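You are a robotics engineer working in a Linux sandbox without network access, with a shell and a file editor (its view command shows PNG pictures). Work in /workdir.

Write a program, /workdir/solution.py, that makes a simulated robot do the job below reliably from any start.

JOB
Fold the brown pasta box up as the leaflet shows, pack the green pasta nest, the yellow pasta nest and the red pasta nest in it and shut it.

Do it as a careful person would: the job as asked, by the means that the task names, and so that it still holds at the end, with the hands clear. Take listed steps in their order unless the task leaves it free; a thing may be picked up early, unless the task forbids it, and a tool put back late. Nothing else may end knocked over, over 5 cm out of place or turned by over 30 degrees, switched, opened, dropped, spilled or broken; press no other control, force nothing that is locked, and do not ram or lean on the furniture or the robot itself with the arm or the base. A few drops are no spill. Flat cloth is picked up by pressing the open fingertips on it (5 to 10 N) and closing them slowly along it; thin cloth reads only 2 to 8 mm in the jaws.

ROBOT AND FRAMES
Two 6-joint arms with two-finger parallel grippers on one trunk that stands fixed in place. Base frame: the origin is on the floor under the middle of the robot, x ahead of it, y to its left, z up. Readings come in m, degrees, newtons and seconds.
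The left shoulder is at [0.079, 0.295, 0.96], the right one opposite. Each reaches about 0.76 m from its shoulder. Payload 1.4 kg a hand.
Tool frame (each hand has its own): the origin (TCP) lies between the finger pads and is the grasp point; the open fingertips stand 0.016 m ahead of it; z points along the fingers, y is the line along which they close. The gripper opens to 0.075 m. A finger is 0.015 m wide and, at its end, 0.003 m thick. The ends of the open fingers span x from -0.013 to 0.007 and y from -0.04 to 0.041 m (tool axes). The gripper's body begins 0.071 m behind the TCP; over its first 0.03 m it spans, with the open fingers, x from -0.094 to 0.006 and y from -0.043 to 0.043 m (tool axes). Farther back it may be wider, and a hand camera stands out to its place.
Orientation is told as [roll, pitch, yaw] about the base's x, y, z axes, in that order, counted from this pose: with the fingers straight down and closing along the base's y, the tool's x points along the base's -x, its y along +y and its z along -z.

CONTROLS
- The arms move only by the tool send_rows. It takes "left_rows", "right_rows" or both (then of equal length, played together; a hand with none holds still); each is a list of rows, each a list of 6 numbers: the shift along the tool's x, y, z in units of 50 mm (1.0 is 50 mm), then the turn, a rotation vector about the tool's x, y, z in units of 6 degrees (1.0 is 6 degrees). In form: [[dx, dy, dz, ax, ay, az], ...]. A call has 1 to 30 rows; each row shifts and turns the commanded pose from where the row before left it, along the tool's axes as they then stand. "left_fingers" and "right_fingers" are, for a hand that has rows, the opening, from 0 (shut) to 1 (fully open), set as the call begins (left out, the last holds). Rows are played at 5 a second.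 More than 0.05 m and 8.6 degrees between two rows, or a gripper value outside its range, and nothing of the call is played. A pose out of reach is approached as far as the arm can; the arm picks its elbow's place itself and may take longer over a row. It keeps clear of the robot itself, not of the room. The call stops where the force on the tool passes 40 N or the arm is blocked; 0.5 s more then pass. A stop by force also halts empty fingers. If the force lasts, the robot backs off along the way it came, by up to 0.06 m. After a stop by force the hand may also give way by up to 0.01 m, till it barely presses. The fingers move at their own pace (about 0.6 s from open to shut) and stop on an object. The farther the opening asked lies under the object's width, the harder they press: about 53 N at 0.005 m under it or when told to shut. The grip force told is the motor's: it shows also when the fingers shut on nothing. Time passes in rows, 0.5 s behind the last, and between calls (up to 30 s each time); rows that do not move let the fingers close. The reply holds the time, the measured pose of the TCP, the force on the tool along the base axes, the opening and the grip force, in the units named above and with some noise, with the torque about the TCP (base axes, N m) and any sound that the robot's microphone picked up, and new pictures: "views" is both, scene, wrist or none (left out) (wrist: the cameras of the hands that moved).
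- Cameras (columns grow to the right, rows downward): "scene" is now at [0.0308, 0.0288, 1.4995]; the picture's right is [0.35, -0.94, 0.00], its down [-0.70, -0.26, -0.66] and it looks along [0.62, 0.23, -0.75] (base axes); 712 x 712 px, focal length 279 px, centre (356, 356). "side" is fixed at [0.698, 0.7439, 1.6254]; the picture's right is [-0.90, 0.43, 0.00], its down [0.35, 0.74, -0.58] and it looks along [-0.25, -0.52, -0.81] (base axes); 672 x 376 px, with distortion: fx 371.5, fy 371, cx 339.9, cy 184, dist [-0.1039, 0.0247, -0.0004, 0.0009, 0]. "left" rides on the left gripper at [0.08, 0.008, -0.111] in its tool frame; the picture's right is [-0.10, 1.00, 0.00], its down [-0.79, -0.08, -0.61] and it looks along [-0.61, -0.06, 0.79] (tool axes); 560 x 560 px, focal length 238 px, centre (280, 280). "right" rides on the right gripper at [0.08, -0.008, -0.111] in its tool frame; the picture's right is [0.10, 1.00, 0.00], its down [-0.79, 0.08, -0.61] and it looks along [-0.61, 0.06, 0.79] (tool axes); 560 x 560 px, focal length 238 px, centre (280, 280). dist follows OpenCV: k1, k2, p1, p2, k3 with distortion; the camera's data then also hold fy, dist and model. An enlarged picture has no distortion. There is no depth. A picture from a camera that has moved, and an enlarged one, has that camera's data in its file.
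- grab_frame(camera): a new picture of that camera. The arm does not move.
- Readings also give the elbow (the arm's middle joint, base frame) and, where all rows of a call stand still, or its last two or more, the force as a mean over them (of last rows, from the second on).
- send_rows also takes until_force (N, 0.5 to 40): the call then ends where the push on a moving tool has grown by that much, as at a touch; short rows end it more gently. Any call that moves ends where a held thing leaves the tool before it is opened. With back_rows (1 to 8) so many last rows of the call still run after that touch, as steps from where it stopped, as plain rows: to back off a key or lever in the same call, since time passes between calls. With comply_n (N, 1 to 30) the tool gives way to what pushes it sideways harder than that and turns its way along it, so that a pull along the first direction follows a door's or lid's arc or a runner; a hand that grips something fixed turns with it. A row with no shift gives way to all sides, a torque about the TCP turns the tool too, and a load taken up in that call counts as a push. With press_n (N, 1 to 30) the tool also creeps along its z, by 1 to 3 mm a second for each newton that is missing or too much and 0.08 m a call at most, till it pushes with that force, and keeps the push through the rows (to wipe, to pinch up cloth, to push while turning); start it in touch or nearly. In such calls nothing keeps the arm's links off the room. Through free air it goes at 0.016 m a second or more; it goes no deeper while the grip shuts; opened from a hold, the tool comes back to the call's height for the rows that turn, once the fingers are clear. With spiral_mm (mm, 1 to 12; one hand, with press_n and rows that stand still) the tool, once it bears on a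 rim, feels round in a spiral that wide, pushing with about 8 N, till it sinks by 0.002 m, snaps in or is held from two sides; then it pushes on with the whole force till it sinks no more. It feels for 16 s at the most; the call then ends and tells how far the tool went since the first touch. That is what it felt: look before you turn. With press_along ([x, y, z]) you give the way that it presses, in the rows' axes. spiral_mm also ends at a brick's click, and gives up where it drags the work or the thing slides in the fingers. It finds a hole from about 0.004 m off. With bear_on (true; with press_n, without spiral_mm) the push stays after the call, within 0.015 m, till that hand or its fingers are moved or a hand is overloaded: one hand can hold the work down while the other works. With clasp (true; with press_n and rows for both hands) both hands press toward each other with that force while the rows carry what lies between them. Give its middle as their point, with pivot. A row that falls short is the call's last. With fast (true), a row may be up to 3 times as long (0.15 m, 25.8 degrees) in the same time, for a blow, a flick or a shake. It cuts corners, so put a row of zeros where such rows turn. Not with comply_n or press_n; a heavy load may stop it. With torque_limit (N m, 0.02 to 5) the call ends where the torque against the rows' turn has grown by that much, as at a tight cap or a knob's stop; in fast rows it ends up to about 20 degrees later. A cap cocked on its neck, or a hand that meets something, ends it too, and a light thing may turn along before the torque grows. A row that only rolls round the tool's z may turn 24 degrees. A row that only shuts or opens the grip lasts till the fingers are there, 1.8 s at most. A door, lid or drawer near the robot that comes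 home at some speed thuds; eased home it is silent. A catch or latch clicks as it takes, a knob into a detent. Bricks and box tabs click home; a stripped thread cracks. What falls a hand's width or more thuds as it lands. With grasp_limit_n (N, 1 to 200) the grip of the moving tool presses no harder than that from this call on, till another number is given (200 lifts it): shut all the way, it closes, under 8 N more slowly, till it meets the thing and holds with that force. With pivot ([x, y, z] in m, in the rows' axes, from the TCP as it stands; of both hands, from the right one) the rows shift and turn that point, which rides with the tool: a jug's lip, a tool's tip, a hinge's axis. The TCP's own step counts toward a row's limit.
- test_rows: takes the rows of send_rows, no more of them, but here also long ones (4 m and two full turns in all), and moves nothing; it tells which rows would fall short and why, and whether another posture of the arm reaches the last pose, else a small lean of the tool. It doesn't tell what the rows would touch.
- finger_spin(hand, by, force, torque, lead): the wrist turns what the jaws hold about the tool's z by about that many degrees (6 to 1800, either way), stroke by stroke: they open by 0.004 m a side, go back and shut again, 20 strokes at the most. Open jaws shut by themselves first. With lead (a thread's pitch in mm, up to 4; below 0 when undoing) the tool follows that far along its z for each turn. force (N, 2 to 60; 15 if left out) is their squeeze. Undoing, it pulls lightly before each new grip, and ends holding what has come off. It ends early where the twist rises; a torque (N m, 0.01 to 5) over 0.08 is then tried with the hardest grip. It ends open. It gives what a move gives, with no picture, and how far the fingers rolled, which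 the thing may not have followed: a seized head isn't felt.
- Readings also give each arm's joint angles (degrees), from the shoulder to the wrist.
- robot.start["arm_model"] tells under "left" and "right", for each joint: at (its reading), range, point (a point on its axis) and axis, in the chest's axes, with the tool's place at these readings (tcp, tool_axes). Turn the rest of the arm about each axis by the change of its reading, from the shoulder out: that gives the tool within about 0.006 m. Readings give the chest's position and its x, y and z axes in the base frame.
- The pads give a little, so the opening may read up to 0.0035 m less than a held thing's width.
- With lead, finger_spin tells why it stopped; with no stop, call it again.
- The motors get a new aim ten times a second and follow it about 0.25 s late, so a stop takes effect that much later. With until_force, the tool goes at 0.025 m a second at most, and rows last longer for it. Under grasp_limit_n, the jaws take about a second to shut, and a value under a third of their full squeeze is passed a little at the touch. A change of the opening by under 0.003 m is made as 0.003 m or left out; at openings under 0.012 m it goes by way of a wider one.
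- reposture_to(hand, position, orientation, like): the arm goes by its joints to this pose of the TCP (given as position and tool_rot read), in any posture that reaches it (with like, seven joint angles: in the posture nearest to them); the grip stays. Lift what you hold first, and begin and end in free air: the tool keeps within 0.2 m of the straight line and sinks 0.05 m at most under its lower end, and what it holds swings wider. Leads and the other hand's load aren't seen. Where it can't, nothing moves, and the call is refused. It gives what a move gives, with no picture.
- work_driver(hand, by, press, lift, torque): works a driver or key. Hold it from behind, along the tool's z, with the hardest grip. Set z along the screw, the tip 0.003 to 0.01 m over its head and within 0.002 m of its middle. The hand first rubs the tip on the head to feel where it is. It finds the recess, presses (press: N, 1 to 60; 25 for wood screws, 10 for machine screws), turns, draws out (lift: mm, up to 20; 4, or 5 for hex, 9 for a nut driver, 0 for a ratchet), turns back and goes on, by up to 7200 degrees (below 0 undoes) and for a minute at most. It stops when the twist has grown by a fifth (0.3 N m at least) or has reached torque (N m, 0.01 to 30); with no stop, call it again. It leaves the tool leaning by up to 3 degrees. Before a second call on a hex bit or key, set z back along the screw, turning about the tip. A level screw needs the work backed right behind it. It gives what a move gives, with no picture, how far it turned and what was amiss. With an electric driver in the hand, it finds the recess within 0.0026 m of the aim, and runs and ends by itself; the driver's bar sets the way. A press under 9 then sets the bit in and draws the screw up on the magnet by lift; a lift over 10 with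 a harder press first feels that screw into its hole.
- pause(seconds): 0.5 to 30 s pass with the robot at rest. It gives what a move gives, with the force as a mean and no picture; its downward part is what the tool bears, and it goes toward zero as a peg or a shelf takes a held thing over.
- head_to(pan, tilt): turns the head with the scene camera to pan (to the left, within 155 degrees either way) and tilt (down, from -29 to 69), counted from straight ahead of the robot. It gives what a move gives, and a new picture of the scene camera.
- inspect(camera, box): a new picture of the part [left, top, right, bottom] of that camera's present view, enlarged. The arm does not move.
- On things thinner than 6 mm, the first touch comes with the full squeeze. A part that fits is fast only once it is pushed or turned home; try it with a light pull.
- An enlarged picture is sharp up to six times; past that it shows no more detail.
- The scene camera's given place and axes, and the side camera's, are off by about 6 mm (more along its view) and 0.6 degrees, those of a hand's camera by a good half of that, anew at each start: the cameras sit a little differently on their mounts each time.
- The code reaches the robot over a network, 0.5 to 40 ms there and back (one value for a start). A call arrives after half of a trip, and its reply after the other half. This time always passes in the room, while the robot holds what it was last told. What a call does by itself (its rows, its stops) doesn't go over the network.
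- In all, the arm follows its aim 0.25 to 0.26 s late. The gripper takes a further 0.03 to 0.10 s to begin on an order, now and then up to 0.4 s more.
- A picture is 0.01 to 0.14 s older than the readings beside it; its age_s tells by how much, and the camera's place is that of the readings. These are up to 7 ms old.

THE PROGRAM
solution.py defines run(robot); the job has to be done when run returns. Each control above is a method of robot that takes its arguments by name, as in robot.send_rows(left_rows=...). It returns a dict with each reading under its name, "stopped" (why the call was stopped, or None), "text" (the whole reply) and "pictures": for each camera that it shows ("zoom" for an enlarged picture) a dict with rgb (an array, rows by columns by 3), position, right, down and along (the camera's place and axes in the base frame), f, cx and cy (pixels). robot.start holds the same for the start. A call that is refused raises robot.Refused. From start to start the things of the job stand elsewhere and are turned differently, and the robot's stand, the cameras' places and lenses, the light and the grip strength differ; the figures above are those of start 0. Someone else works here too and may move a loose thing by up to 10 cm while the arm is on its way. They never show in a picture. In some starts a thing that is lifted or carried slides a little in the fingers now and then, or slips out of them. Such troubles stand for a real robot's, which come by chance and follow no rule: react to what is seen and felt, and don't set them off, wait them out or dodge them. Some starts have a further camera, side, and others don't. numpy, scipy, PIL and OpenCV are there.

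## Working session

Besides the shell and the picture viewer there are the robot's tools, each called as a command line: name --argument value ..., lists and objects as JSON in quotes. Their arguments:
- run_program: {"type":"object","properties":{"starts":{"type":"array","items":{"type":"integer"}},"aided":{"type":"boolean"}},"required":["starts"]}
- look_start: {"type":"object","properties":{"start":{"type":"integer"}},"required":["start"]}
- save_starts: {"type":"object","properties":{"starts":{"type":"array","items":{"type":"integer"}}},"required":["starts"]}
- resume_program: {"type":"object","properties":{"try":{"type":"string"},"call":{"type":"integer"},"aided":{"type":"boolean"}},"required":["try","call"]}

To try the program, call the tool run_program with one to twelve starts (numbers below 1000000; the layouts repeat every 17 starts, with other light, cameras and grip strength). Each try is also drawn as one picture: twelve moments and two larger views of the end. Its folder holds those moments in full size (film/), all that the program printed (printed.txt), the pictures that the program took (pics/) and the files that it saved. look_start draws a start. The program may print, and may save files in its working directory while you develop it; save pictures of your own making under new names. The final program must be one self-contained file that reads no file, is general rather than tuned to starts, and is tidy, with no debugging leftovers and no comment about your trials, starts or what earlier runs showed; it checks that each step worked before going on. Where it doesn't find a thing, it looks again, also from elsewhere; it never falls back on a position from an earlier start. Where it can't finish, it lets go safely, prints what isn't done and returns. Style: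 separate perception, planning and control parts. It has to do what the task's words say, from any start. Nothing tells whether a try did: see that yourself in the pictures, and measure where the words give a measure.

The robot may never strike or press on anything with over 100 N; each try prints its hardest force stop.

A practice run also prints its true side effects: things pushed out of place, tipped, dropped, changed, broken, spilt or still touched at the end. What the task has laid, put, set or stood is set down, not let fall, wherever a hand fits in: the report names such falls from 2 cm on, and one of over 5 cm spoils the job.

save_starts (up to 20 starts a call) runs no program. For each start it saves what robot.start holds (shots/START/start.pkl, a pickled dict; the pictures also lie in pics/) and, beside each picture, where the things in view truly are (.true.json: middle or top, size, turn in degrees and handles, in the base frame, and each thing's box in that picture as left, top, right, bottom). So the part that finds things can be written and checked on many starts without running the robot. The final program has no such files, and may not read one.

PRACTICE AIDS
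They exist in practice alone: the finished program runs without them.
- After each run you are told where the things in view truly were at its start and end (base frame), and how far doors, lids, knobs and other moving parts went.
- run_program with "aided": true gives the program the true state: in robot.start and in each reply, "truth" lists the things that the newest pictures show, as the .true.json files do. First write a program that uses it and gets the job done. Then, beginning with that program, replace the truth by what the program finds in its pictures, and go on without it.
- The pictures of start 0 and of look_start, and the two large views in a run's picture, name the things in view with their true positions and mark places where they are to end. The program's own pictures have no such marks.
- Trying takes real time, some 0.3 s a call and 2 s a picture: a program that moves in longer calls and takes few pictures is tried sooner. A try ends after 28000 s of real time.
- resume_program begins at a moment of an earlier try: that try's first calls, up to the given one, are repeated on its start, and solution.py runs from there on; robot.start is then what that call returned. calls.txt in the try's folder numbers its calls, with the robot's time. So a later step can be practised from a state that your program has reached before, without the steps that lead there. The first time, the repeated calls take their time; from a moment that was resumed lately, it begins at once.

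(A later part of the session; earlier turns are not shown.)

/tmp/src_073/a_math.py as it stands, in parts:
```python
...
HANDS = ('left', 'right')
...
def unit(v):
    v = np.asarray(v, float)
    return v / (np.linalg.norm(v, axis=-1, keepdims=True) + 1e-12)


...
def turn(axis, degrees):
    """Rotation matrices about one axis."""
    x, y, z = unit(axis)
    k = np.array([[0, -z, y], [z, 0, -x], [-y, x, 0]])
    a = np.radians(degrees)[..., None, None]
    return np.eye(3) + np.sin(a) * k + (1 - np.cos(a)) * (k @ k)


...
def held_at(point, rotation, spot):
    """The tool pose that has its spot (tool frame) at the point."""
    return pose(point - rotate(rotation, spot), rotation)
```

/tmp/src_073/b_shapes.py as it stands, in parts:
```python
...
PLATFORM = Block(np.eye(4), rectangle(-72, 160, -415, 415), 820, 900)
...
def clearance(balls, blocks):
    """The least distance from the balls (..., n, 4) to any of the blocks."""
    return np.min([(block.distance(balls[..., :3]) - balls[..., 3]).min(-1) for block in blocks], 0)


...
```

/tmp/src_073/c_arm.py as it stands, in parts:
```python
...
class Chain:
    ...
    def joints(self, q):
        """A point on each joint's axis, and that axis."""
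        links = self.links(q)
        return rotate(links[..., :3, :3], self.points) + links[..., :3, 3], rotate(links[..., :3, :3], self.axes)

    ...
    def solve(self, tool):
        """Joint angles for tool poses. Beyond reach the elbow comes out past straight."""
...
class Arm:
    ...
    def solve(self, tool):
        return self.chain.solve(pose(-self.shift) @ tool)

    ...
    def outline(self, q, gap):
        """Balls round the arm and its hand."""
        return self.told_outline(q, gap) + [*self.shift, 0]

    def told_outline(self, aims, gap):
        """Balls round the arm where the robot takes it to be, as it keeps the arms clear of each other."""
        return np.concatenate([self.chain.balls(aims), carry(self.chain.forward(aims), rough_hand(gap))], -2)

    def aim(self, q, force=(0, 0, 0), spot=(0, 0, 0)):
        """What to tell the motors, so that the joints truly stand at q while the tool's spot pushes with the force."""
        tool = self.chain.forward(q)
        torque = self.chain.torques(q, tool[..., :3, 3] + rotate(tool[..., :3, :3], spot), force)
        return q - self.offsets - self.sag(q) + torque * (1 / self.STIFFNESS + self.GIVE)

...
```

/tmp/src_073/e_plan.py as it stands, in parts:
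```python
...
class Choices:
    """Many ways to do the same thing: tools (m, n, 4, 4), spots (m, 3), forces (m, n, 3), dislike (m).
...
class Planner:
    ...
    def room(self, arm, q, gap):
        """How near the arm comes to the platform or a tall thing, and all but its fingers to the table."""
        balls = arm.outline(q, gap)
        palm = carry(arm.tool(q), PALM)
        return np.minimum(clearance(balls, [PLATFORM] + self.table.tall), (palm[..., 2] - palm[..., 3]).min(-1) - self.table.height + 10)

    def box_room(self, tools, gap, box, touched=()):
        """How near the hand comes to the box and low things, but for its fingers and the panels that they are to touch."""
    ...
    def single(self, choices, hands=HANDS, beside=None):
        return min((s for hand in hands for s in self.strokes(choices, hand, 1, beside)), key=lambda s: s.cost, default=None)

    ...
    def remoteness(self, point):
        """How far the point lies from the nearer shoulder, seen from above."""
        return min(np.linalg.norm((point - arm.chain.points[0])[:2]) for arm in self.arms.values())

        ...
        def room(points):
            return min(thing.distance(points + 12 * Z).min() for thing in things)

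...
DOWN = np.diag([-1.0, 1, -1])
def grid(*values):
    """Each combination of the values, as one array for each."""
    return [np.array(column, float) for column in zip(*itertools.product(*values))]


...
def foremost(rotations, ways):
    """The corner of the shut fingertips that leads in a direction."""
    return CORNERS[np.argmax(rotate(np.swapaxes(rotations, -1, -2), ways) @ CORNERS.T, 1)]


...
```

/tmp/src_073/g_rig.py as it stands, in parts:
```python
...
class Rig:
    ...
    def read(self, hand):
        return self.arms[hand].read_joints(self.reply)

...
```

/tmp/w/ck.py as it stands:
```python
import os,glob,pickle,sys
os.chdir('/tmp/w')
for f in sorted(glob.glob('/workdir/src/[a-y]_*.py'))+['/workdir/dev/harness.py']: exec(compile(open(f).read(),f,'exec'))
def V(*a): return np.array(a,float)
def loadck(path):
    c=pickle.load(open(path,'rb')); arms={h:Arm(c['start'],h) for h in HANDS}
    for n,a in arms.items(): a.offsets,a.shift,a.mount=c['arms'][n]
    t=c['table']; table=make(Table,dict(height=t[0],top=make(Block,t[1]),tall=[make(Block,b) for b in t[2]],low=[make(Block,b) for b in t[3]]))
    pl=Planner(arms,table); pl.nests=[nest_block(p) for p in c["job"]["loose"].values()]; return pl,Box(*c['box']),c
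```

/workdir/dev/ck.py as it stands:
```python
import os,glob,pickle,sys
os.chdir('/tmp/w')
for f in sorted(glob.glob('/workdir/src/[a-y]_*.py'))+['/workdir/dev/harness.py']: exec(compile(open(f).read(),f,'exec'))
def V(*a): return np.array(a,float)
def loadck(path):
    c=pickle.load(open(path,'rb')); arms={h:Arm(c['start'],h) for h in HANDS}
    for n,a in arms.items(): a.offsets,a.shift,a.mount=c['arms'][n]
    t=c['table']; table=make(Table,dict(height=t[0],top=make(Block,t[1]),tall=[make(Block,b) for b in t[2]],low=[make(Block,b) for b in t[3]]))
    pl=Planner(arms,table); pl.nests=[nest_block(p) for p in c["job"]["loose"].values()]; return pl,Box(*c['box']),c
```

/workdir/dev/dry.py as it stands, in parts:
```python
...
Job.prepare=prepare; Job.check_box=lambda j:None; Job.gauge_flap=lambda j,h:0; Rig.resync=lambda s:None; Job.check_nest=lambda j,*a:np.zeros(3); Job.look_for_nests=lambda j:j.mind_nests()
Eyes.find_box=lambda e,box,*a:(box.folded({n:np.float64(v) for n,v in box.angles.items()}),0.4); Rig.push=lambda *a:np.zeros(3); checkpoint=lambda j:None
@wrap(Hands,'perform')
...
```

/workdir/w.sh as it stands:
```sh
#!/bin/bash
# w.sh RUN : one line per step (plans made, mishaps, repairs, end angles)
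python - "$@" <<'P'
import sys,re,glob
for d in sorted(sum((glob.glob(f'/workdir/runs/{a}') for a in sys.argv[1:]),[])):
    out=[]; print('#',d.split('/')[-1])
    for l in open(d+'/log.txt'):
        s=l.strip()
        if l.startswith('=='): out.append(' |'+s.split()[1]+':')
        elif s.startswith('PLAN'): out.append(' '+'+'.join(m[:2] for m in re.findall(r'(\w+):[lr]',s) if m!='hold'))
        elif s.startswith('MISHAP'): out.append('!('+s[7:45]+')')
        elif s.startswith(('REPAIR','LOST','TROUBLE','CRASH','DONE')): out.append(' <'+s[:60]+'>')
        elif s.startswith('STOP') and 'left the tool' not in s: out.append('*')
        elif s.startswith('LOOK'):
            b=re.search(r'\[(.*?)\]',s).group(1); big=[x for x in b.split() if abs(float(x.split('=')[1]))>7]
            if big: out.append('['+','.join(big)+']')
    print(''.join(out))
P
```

```bash
cd /workdir; grep -v '^     \.' runs/075_start34/log.txt | cut -c1-170
```

```text
right 48 90 4 1.5 tip -2,18 > 16,19 lag 0.8,-0.5,2.0 > 0.4,-0.1,3.8 moved 1
right 48 -90 4 1.5 tip -2,18 > 17,19 lag 0.6,-0.1,1.5 > 0.5,0.0,3.1 moved 4
right 44 90 4 1.5 tip -4,19 > 16,20 lag 0.2,0.8,0.9 > 0.4,-0.1,3.5 moved 15
 back
right 50 90 4 1.5 tip -10,19 > 7,19 lag 0.4,0.2,1.5 > 0.7,-0.4,1.0 moved 4
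right 52 90 4 1.5 tip -3,19 > 16,20 lag 0.6,0.0,1.3 > 0.4,0.1,3.3 moved 2
 back
right 50 90 4 1.5 tip -12,20 > 5,19 lag 0.7,-0.2,1.6 > 0.6,-0.0,0.5 moved 4
right 56 90 4 1.5 tip -2,19 > 16,20 lag 0.8,-0.3,1.4 > 0.3,0.3,3.2 moved 12
 back
right 50 90 4 1.5 tip -13,20 > 12,19 lag 0.8,-0.3,1.4 > 0.7,-0.6,1.3 moved 6
right 48 55 4 1.5 tip -2,19 > 16,20 lag 0.5,0.3,0.9 > 0.1,0.7,2.6 moved 0
 back
right 50 90 4 1.5 tip -11,19 > 7,19 lag 0.5,0.3,1.2 > 0.7,-0.4,0.9 moved 4
right 48 -55 4 1.5 tip -2,18 > 17,19 lag 0.9,-1.0,2.0 > 0.4,0.1,2.9 moved 0
 back
right 50 90 4 1.5 tip -12,19 > 3,19 lag 0.6,0.1,1.1 > 0.7,-0.4,0.8 moved 4
right 48 90 6 2.5 tip -4,19 > 14,20 lag 0.9,-0.3,3.5 > 0.3,0.7,5.4 moved 0
 back
right 50 90 4 1.5 tip -11,19 > -2,19 lag 0.6,-0.2,1.8 > 0.9,-0.9,1.4 moved 2
right 48 0 none
right 48 180 none
left 48 90 4 1.5 tip -8,26 > 9,26 lag 0.7,-0.1,3.2 > 0.2,0.1,5.6 moved 0
left 48 -90 4 1.5 tip -11,27 > 8,27 lag 0.3,0.4,3.4 > 0.1,0.7,5.0 moved 0
left 44 90 4 1.5 tip -8,26 > 10,27 lag 1.0,-0.8,3.5 > 0.6,-0.3,5.5 moved 1
 back
left 50 90 4 1.5 tip -7,26 > 4,25 lag 0.8,-0.4,3.4 > 0.8,-0.8,3.4 moved 0
left 52 90 4 1.5 tip -8,25 > 11,26 lag 0.5,0.0,3.3 > 0.3,-0.1,5.6 moved 9
 back
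left 50 90 4 1.5 tip -7,25 > 12,25 lag 0.8,-0.6,3.4 > 0.6,-0.4,2.8 moved 2
left 56 90 4 1.5 tip -7,25 > 12,26 lag 0.8,-0.9,4.2 > 0.3,0.0,5.3 moved 13
 back
left 50 90 4 1.5 tip -6,25 > 20,25 lag 0.5,-0.2,3.3 > 1.2,-1.8,3.9 moved 2
left 48 55 4 1.5 tip -9,25 > 10,26 lag 0.7,-0.3,3.2 > 0.5,-0.1,5.1 moved 0
 back
left 50 90 4 1.5 tip -7,25 > 21,25 lag 0.7,-0.4,3.4 > 0.4,0.0,2.5 moved 4
left 48 -55 4 1.5 tip -12,26 > 10,27 lag 0.2,0.6,3.0 > 0.7,-0.6,5.6 moved 0
 back
left 50 90 4 1.5 tip -6,25 > 16,25 lag 0.4,0.2,3.0 > 0.6,-0.4,2.7 moved 1
left 48 90 6 2.5 tip -10,26 > 10,26 lag 0.7,0.1,4.8 > 0.6,-0.2,7.8 moved -0
 back
left 50 90 4 1.5 tip -6,26 > 16,24 lag 0.8,-0.5,3.4 > 0.6,-0.7,3.5 moved 2
left 48 0 none
 back
left 50 90 4 1.5 tip -5,26 > 14,25 lag 0.5,-0.1,3.6 > 0.6,-0.5,3.2 moved 1
left 48 180 none
 back
left 50 90 4 1.5 tip -5,25 > 13,25 lag 0.5,0.2,3.0 > 0.5,-0.3,2.9 moved 1
DONE t=1356 cpu=2 mem=104
```

```bash
cd /workdir; sed -n '/== 15/,$p' runs/071_start16/log.txt | cut -c1-140 | grep -v 'resync\|LOOK' | head -14; cat > /tmp/h1.py <<'P'
exec(open('/workdir/dev/ck.py').read())
for run in ('072_start16','072_start0','072_start7'):
    cks=sorted(glob.glob(f'/workdir/runs/{run}/ck/*.pkl'),key=lambda f:int(f.split('/')[-1][:-4]))
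    pl,box,c=loadck(cks[0]); foot=c['job']['loose']['red']; pl.nests=[]
    print(run,foot,round(pl.remoteness(foot)))
    for hand in HANDS:
        sh=pl.arms[hand].chain.points[0]; out=unit((foot-sh)*[1,1,0]); row=[]
        for lean in (48,54,60,66,72):
            best=None
            for past in range(60,-10,-3):
                heading,spin=grid(range(-64,65,4),(-90,-70,-55,-40,40,55,70,90)); rot=turn(Z,heading)@turn(Y,-lean)@turn(Z,spin)@DOWN; spots=foremost(rot,-Z)
                tools=held_at(foot+20*Z+past*out+0*heading[:,None,None],rot[:,None],spots[:,None])
                k=pl.single(Choices(tools,spots,[(0,0,-3)],0,0,[box],[],Z),[hand])
                if k: best=(past,round(k.cost,1),round(np.degrees(k.joints[0,2])),round(k.tools[0,2,0],1)); break
            row.append(f'{lean}:{best}')
        print(' ',hand,round(np.linalg.norm((foot-sh)[:2])),*row)
P
python /tmp/h1.py 2>&1 | sed 's/np.float64//g'
```

```text
== 15 packing the red nest t=1038
  PLAN lug:l0.0 z(0,-0,-100)x(0,10,0) 451,109 44
     lug
    check 0.26/0.37
     . 468 l -95,0,-0 F0,1,-1 R2 g44 || 
     . 469 l -92,2,-5 F0,0,2 R7 g2 || @490,68,44
     . 470 l -92,2,-5 F0,0,2 R7 g2 || @452,106,44
     . 471 l -92,2,-4 F0,0,2 R3 g44 || 
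     . 472 l -93,2,33 F0,-0,3 R5 g44 || 
  PLAN carry:l4.3 z(31,-77,-56)x(-2,5,-8)
     carry
  MISHAP the red nest is not where it was
  withdraw
     . 479 l 108,-216,100 F-0,1,0 R12 g75 || 
072_start16 [721.    9.8 756.1] 722
  left 722 48:(6, (1.9), 32, (-0.0)) 54:(18, (1.0), 37, (-0.0)) 60:(27, (0.9), 41, (-0.0)) 66:(30, (0.9), 46, (-0.0)) 72:(30, (0.9), 45, (-0.5))
  right 730 48:(-6, (1.3), 33, (-0.0)) 54:(9, (1.3), 34, (-0.0)) 60:(18, (1.0), 38, (-0.0)) 66:(21, (0.8), 44, (-0.0)) 72:(21, (0.8), 46, (-0.3))
072_start0 [704.9   8.2 758.3] 708
  left 708 48:(18, (1.9), 31, (-0.0)) 54:(33, (1.6), 33, (-0.0)) 60:(42, (1.1), 37, (-0.0)) 66:(45, (0.9), 43, (-0.0)) 72:(45, (0.9), 45, (-0.3))
  right 715 48:(12, (1.4), 32, (-0.0)) 54:(27, (1.4), 33, (-0.0)) 60:(36, (1.0), 37, (-0.0)) 66:(42, (1.0), 41, (-0.0)) 72:(42, (1.0), 43, (-0.3))
072_start7 [699.2 -30.4 758.5] 694
  left 720 48:(6, (1.1), 33, (-0.0)) 54:(21, (1.2), 35, (-0.0)) 60:(30, (0.9), 39, (-0.0)) 66:(36, (1.0), 42, (-0.0)) 72:(36, (1.0), 44, (-0.3))
  right 694 48:(33, (1.4), 32, (-0.0)) 54:(48, (1.4), 33, (-0.0)) 60:(57, (1.0), 38, (-0.0)) 66:(60, (0.8), 44, (-0.0)) 72:(60, (0.8), 46, (-0.3))
```

```bash
cd /workdir; ./w.sh '070_start16' '071_start16' '071_start0' | sed 's/.*|15:/|15:/' | cut -c1-400; sed -n '/== 15/,$p' runs/070_start16/log.txt | cut -c1-140 | grep -v 'resync\|LOOK' | head -16; cat > /tmp/h2.py <<'P'
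exec(open('/workdir/dev/ck.py').read())
run='072_start16'
cks=sorted(glob.glob(f'/workdir/runs/{run}/ck/*.pkl'),key=lambda f:int(f.split('/')[-1][:-4]))
pl,box,c=loadck(cks[0]); foot=c['job']['loose']['red']; pl.nests=[]
hand='left'; arm=pl.arms[hand]; print(np.degrees(arm.chain.low),np.degrees(arm.chain.high),np.degrees(arm.offsets),arm.shift)
sh=arm.chain.points[0]; out=unit((foot-sh)*[1,1,0]); hd=np.degrees(np.arctan2(out[1],out[0]))
for lean in (56,62,68):
  for past in (27,36,45):
    for spin in (90,45):
        rot=turn(Z,hd)@turn(Y,-lean)@turn(Z,spin)@DOWN; spot=foremost(rot[None],-Z)[0]; tool=held_at(foot+20*Z+past*out,rot,spot); q=arm.solve(tool); a=arm.aim(q,-3*Z,spot)
        b=arm.outline(q,0); t=arm.told_outline(a,0)
        print(lean,past,spin,np.degrees(q),'aim',np.degrees(a)[1:4],'plat',round(clearance(b,[PLATFORM])),round(clearance(t,[PLATFORM])),'room',round(pl.room(arm,q,0)),round(pl.box_room(tool,0,box)))
P
python /tmp/h2.py 2>&1 | sed 's/np.float64//g'
```

```text
# 070_start16
|15: <TROUBLE the nest is out of reach>
# 071_start0
|15: ca!(the fingers have missed the nest) lu ca!(the red nest is not where it was) ca!(the red nest is not where it was) ca!(the red nest is not where it was) ca!(the red nest is not where it was) ca!(the red nest is not where it was) ca!(the red nest is not where it was) <TROUBLE the nest is not in the box>
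# 071_start16
|15: lu ca!(the red nest is not where it was) ca!(the red nest is not where it was) ca!(the red nest is not where it was) ca!(the red nest is not where it was) ca!(the red nest is not where it was) ca!(the red nest is not where it was) ca!(the red nest is not where it was) <TROUBLE the nest is not in the box>
== 15 packing the red nest t=1032
TROUBLE the nest is out of reach
  withdraw
[-148.  -88.    2.  -88.    2. -118.] [173. 118. 175.  88. 178. 118.] [-1.  -0.9  0.8 -0.8  0.2 -1.6] [ 0.7 -2.1 -3.1]
56 27 90 [18.7 96.2  9.1 18.9 85.9 87.2] aim [97.3  8.5 21.3] plat -8 -6 room -8 20
56 27 45 [ 20.4 104.3 -14.1  33.8  87.3  43.2] aim [105.4 -14.7  36.1] plat -20 -19 room -20 21
56 36 90 [ 18.8 102.   -3.   25.1  86.   87.3] aim [103.1  -3.6  27.5] plat -17 -16 room -17 20
56 36 45 [ 20.5 110.4 -26.6  40.3  87.3  43.2] aim [111.5 -27.2  42.5] plat -30 -28 room -30 21
56 45 90 [ 18.9 108.  -15.4  31.5  86.   87.3] aim [109.1 -16.   33.9] plat -26 -24 room -26 20
56 45 45 [ 20.5 116.6 -39.4  46.8  87.4  43.2] aim [117.7 -40.   49.1] plat -38 -37 room -38 21
62 27 90 [18.7 86.5 34.4 -2.8 85.6 87.6] aim [87.6 33.8 -0.3] plat 8 9 room 8 19
62 27 45 [20.3 95.7  8.4 14.  87.1 43.4] aim [96.8  7.8 16.4] plat -7 -6 room -7 21
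62 36 90 [18.7 96.8 13.   8.2 85.6 87.7] aim [97.9 12.4 10.7] plat -9 -7 room -9 19
62 36 45 [ 20.4 101.6  -3.8  20.3  87.1  43.5] aim [102.6  -4.4  22.6] plat -16 -15 room -16 21
62 45 90 [ 18.8 102.6   1.   14.5  85.7  87.7] aim [103.7   0.5  17. ] plat -18 -16 room -18 19
62 45 45 [ 20.4 107.5 -16.1  26.6  87.1  43.5] aim [108.6 -16.8  29. ] plat -25 -24 room -25 17
68 27 90 [ 18.6  85.3  42.8 -16.   85.3  88.1] aim [ 86.4  42.2 -13.4] plat 9 11 room 9 10
68 27 45 [20.3 85.2 35.3 -8.4 86.8 43.7] aim [86.3 34.7 -5.9] plat 9 11 room 9 16
68 36 90 [ 18.7  89.7  33.4 -11.1  85.4  88.1] aim [90.8 32.8 -8.5] plat 3 4 room 3 10
68 36 45 [20.3 94.4 16.1  1.5 86.9 43.7] aim [95.5 15.5  4. ] plat -5 -4 room -5 10
68 45 90 [ 18.7 100.   12.1   0.   85.4  88.1] aim [101.1  11.5   2.6] plat -14 -12 room -14 10
68 45 45 [ 20.4 101.3   1.9   8.9  86.9  43.8] aim [102.4   1.3  11.4] plat -16 -14 room -16 4
```

```bash
cd /workdir; sed -n '/== 14/,/== 15/p' runs/073_start5/log.txt | cut -c1-150 | grep -v 'resync\|LOOK' | head -14; grep -B3 -A3 'out of reach' runs/073_start8/log.txt | cut -c1-330 | head -12; for s in 1 5 8 33 34 38; do echo $s; sed -n '/== 16/,$p' runs/073_start$s/log.txt | grep 'PLAN shut\|lid plan' | cut -c1-130;  sed -n '/lid plan/,$p' runs/073_start$s/log.txt | grep '^     \.' | sed -n '5,11p' | sed 's/ g75//; s/ @.*//; s/^ *//' | cut -c1-110; done
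```

```text
== 14 packing the yellow nest t=948 mem=445
  PLAN carry:r0.3 z(43,-13,-89)x(-9,3,-5)
     carry
    nest off [ 8.   2.  16.8]
     . 453 r -21,-176,26 F0,-1,-3 R3 g75 || 
     . 454 r -21,-176,22 F0,0,-1 R3 || 
     . 455 r -21,-176,21 F0,0,-0 R1 g75 || 
  MISHAP the fingers have missed the nest
  withdraw
     . 456 r -33,-172,71 F-1,0,2 R11 g75 || 
  NESTS #461 red 654,-34,756 err -0,-0,0; yellow 622,-85,756 err -2,0,0; green 42,-22 err -1,-0,-0;
  PLAN carry:r0.7 z(55,-9,-83)x(-8,1,-6)
     carry
    nest off [ 9.   4.  16.8]
     . 360 l -85,208,37 F7,1,-7 R8 | r 51,161,1 F-5,-1,-22 R25 || lw=95 @389,24,0
     . 361 l -130,211,9 F1,1,-3 R3 | r 49,159,0 F1,-1,-22 R23 || lw=46
     set
   !! left hand out of reach, approached as far as the arm can: row 11 (row 11: the arm would meet the robot's body; short by 0.002 m and 6.0 degrees) 29
  MISHAP a pose is out of reach
  withdraw
     . 363 l -175,221,139 F-0,-0,7 R3 || 
     . 364 r 52,140,43 F0,-0,0 R9 || B=5 D=3 @389,23,0
1
  PLAN shut:l0.1 z(-0,-77,-64)x(-10,-0,0) hold:r0.3 z(41,59,-70)x(-9,3,-3) hold:r0.3 z(41,8,-91)x(-9,-1,-4)
    lid plan -84,114 seen -86,115 true -83,117 q=0.37
. 578 r -11,-62,73 F1,5,1 R11 | l -3,22,88 F1,-3,-4 R5 || D=54 P=100
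. 579 r -11,-58,67 F1,5,-1 R6 | l -3,22,86 F-0,-6,-6 R10 || B=90 D=57 P=107
. 580 r -11,-62,57 F2,7,-2 R10 | l -3,22,81 F0,-7,-6 R11 || B=86 D=66 P=102
. 581 r -13,-66,51 F2,9,-1 R10 | l -3,21,79 F0,-11,-10 R15 || lb=92 rb=91 B=85 D=70 P=98
. 582 r -12,-67,51 F1,10,-0 R15 | l -3,21,78 F0,-11,-9 R14 || lb=90 rb=89 B=84 P=97
. 583 r -11,-67,51 F1,10,1 R10 | l -3,16,67 F0,-8,-11 R10 || lb=89 B=86 D=79 P=93
. 584 r -10,-67,50 F0,9,3 R11 | l -2,14,63 F0,-9,-19 R21 || D=83 P=92
5
  PLAN shut:l0.0 z(-0,-77,-64)x(-10,-0,0) hold:r0.4 z(41,37,-83)x(-6,8,0) hold:r0.3 z(41,8,-91)x(-9,-1,-4)
    lid plan -84,114 seen -83,115 true -86,116 q=0.34
. 517 r -13,-63,71 F1,4,-0 R14 | l -0,22,84 F1,-1,-1 R4 || D=57 P=98
. 518 r -13,-56,67 F2,5,-1 R12 | l -0,21,83 F-0,-3,-3 R8 || D=58 P=107
. 519 r -14,-61,59 F3,6,-4 R5 | l -1,20,80 F-1,-6,-5 R8 || B=88 D=65 P=103
. 520 r -15,-63,50 F2,7,-1 R8 | l -1,21,75 F-1,-6,-7 R14 || rb=92 B=85 D=71 P=98
. 521 r -15,-64,49 F2,8,0 R14 | l -1,21,75 F-1,-6,-7 R13 || rb=91 D=72
. 522 r -10,-64,51 F0,8,2 R8 | l 0,16,64 F-0,-3,-7 R9 || lb=89 rb=89 B=86 D=81 P=92
. 523 r -9,-65,49 F-1,8,5 R11 | l 1,16,62 F-1,-6,-17 R22 || F=89 D=83 rw=91
8
  PLAN shut:l0.2 z(21,-75,-63)x(-10,-2,-1) hold:r0.1 z(0,64,-77)x(-10,0,0) hold:r0.1 z(21,9,-97)x(-10,-2,-2)
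    lid plan -83,112 seen -81,116 true -85,118 q=0.41
. 494 r -10,-64,75 F-1,5,-2 R8 | l -1,22,86 F0,-3,-3 R3 || D=57 P=96
. 495 r -10,-60,70 F-0,7,-4 R9 | l -1,22,84 F1,-6,-5 R7 || D=60 P=104
. 496 r -11,-64,58 F0,9,-5 R9 | l -1,22,79 F0,-7,-5 R9 || B=86 D=69 P=98
. 497 r -12,-67,53 F0,11,-5 R14 | l -1,22,76 F1,-10,-9 R12 || lb=89 rb=89 B=85 D=73 P=95 rw=93
. 498 r -12,-68,53 F-0,12,-4 R15 | l -1,22,76 F1,-10,-9 R11 || P=94
. 499 r -14,-67,52 F0,11,-3 R12 | l -1,19,68 F0,-7,-11 R12 || F=89 B=86 D=80 P=92
. 500 r -15,-68,52 F1,11,-2 R15 | l 1,18,65 F1,-11,-21 R20 || D=83
33
  PLAN shut:l0.6 z(-21,-75,-63)x(-10,2,1) hold:r0.5 z(41,48,-77)x(-0,8,5) hold:r0.5 z(41,8,-91)x(-9,-1,-4)
    lid plan -84,115 seen -87,110 true -88,111 q=0.31
. 537 r -14,-65,70 F-0,4,2 R10 | l 1,25,85 F-2,-7,-6 R3 || P=102
. 538 r -14,-62,68 F1,5,0 R8 | l 0,24,85 F-2,-8,-6 R9 || D=59 P=106
. 539 r -14,-68,57 F2,6,-1 R15 | l 0,22,80 F-2,-8,-7 R11 || B=89 D=65 P=101
. 540 r -14,-71,52 F2,9,-0 R14 | l 0,22,77 F-2,-10,-10 R14 || B=88 D=68 P=97
. 541 r -13,-71,49 F1,9,2 R12 | l 0,22,76 F-2,-10,-9 R12 || B=86 D=72 P=96
. 542 r -11,-71,50 F-0,9,4 R12 | l 0,18,66 F-1,-7,-11 R12 || lb=89 rb=89 D=81 P=92
. 543 r -12,-70,50 F-1,9,5 R11 | l 1,17,61 F-2,-8,-18 R19 || B=87 D=86 P=91
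34
  PLAN shut:l0.0 z(-0,-77,-64)x(-10,-0,0) hold:r0.6 z(59,52,-62)x(-8,4,-5) hold:r0.6 z(59,7,-81)x(-8,1,-6)
    lid plan -84,115 seen -89,106 true -87,107 q=0.38
. 603 r -0,-64,76 F2,4,-2 R12 | l -1,22,85 F-0,-1,-1 R3 || B=89 D=60 P=96
. 604 r -1,-59,72 F2,4,-3 R5 | l -1,19,85 F-0,-2,-3 R5 || D=62 P=104
. 605 r 1,-60,62 F3,5,-3 R4 | l -2,20,80 F-1,-4,-4 R6 || lb=89 rb=90 B=84 D=71 P=99
. 606 r 0,-63,57 F3,6,-3 R5 | l -1,19,77 F-1,-7,-8 R9 || rb=89 B=85 D=73 P=96 rw=88
. 607 r -0,-65,53 F2,6,-2 R9 | l -1,18,76 F-1,-5,-6 R8 || D=74 P=95
. 608 r -1,-63,53 F1,6,-0 R6 | l 0,17,65 F-0,-5,-10 R8 || B=86 D=82 P=94
. 609 r -2,-50,56 F2,1,-1 R3 | l 1,15,51 F-1,0,-7 R5 || lb=90 B=88 D=94 P=85
38
  PLAN shut:l0.0 z(0,-77,-64)x(-10,-0,0) hold:r0.8 z(59,43,-69)x(-6,8,0) hold:r0.6 z(59,7,-81)x(-8,1,-6)
    lid plan -84,114 seen -84,106 true -84,109 q=0.34
. 560 r -3,-64,75 F-1,3,3 R7 | l -3,19,84 F1,2,1 R3 || P=95
. 561 r -2,-59,74 F1,4,0 R4 | l -2,18,85 F1,-3,-2 R6 || D=58 P=104
. 562 r -2,-62,64 F2,5,-1 R5 | l -2,18,80 F0,-2,-2 R10 || B=88 D=66 P=99
. 563 r -1,-66,55 F1,7,0 R10 | l -3,17,76 F1,-3,-3 R12 || B=86 D=72 P=94
. 564 r -2,-66,52 F-1,6,2 R12 | l -2,17,74 F1,-3,-3 R10 || lb=89 rb=89 B=85 D=74
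. 565 r -2,-67,51 F-3,7,5 R12 | l -1,16,74 F-0,-12,-14 R25 || P=93
. 566 r -2,-65,53 F-2,7,6 R9 | l -2,13,61 F0,-5,-14 R17 || B=87 D=85 P=91
```

```bash
cd /workdir; ls; wc -l src/*; cat mk.sh
```

```text
__pycache__
dev
last.sh
lid.sh
log.txt
mk.sh
pics
runs
shots
show.sh
solution.py
src
start0
v.sh
w.sh
   129 src/a_math.py
   178 src/b_shapes.py
   147 src/c_arm.py
   290 src/d_vision.py
   121 src/d_w_table.py
    68 src/d_x_calib.py
   110 src/d_y_eyes.py
   458 src/e_plan.py
   267 src/f_steps.py
   101 src/g_rig.py
   306 src/h_hands.py
   232 src/i_job.py
  2407 total
#!/bin/bash
# usage: mk.sh 'arguments of develop'   |   mk.sh final
cd /workdir
if [ "$1" = final ]; then cat src/[a-y]_*.py > solution.py; else (cat src/[a-y]_*.py dev/harness.py ${2:+dev/$2}; echo "def run(robot): develop(robot,$1)") > solution.py; fi
python -m py_compile solution.py && wc -l solution.py
```

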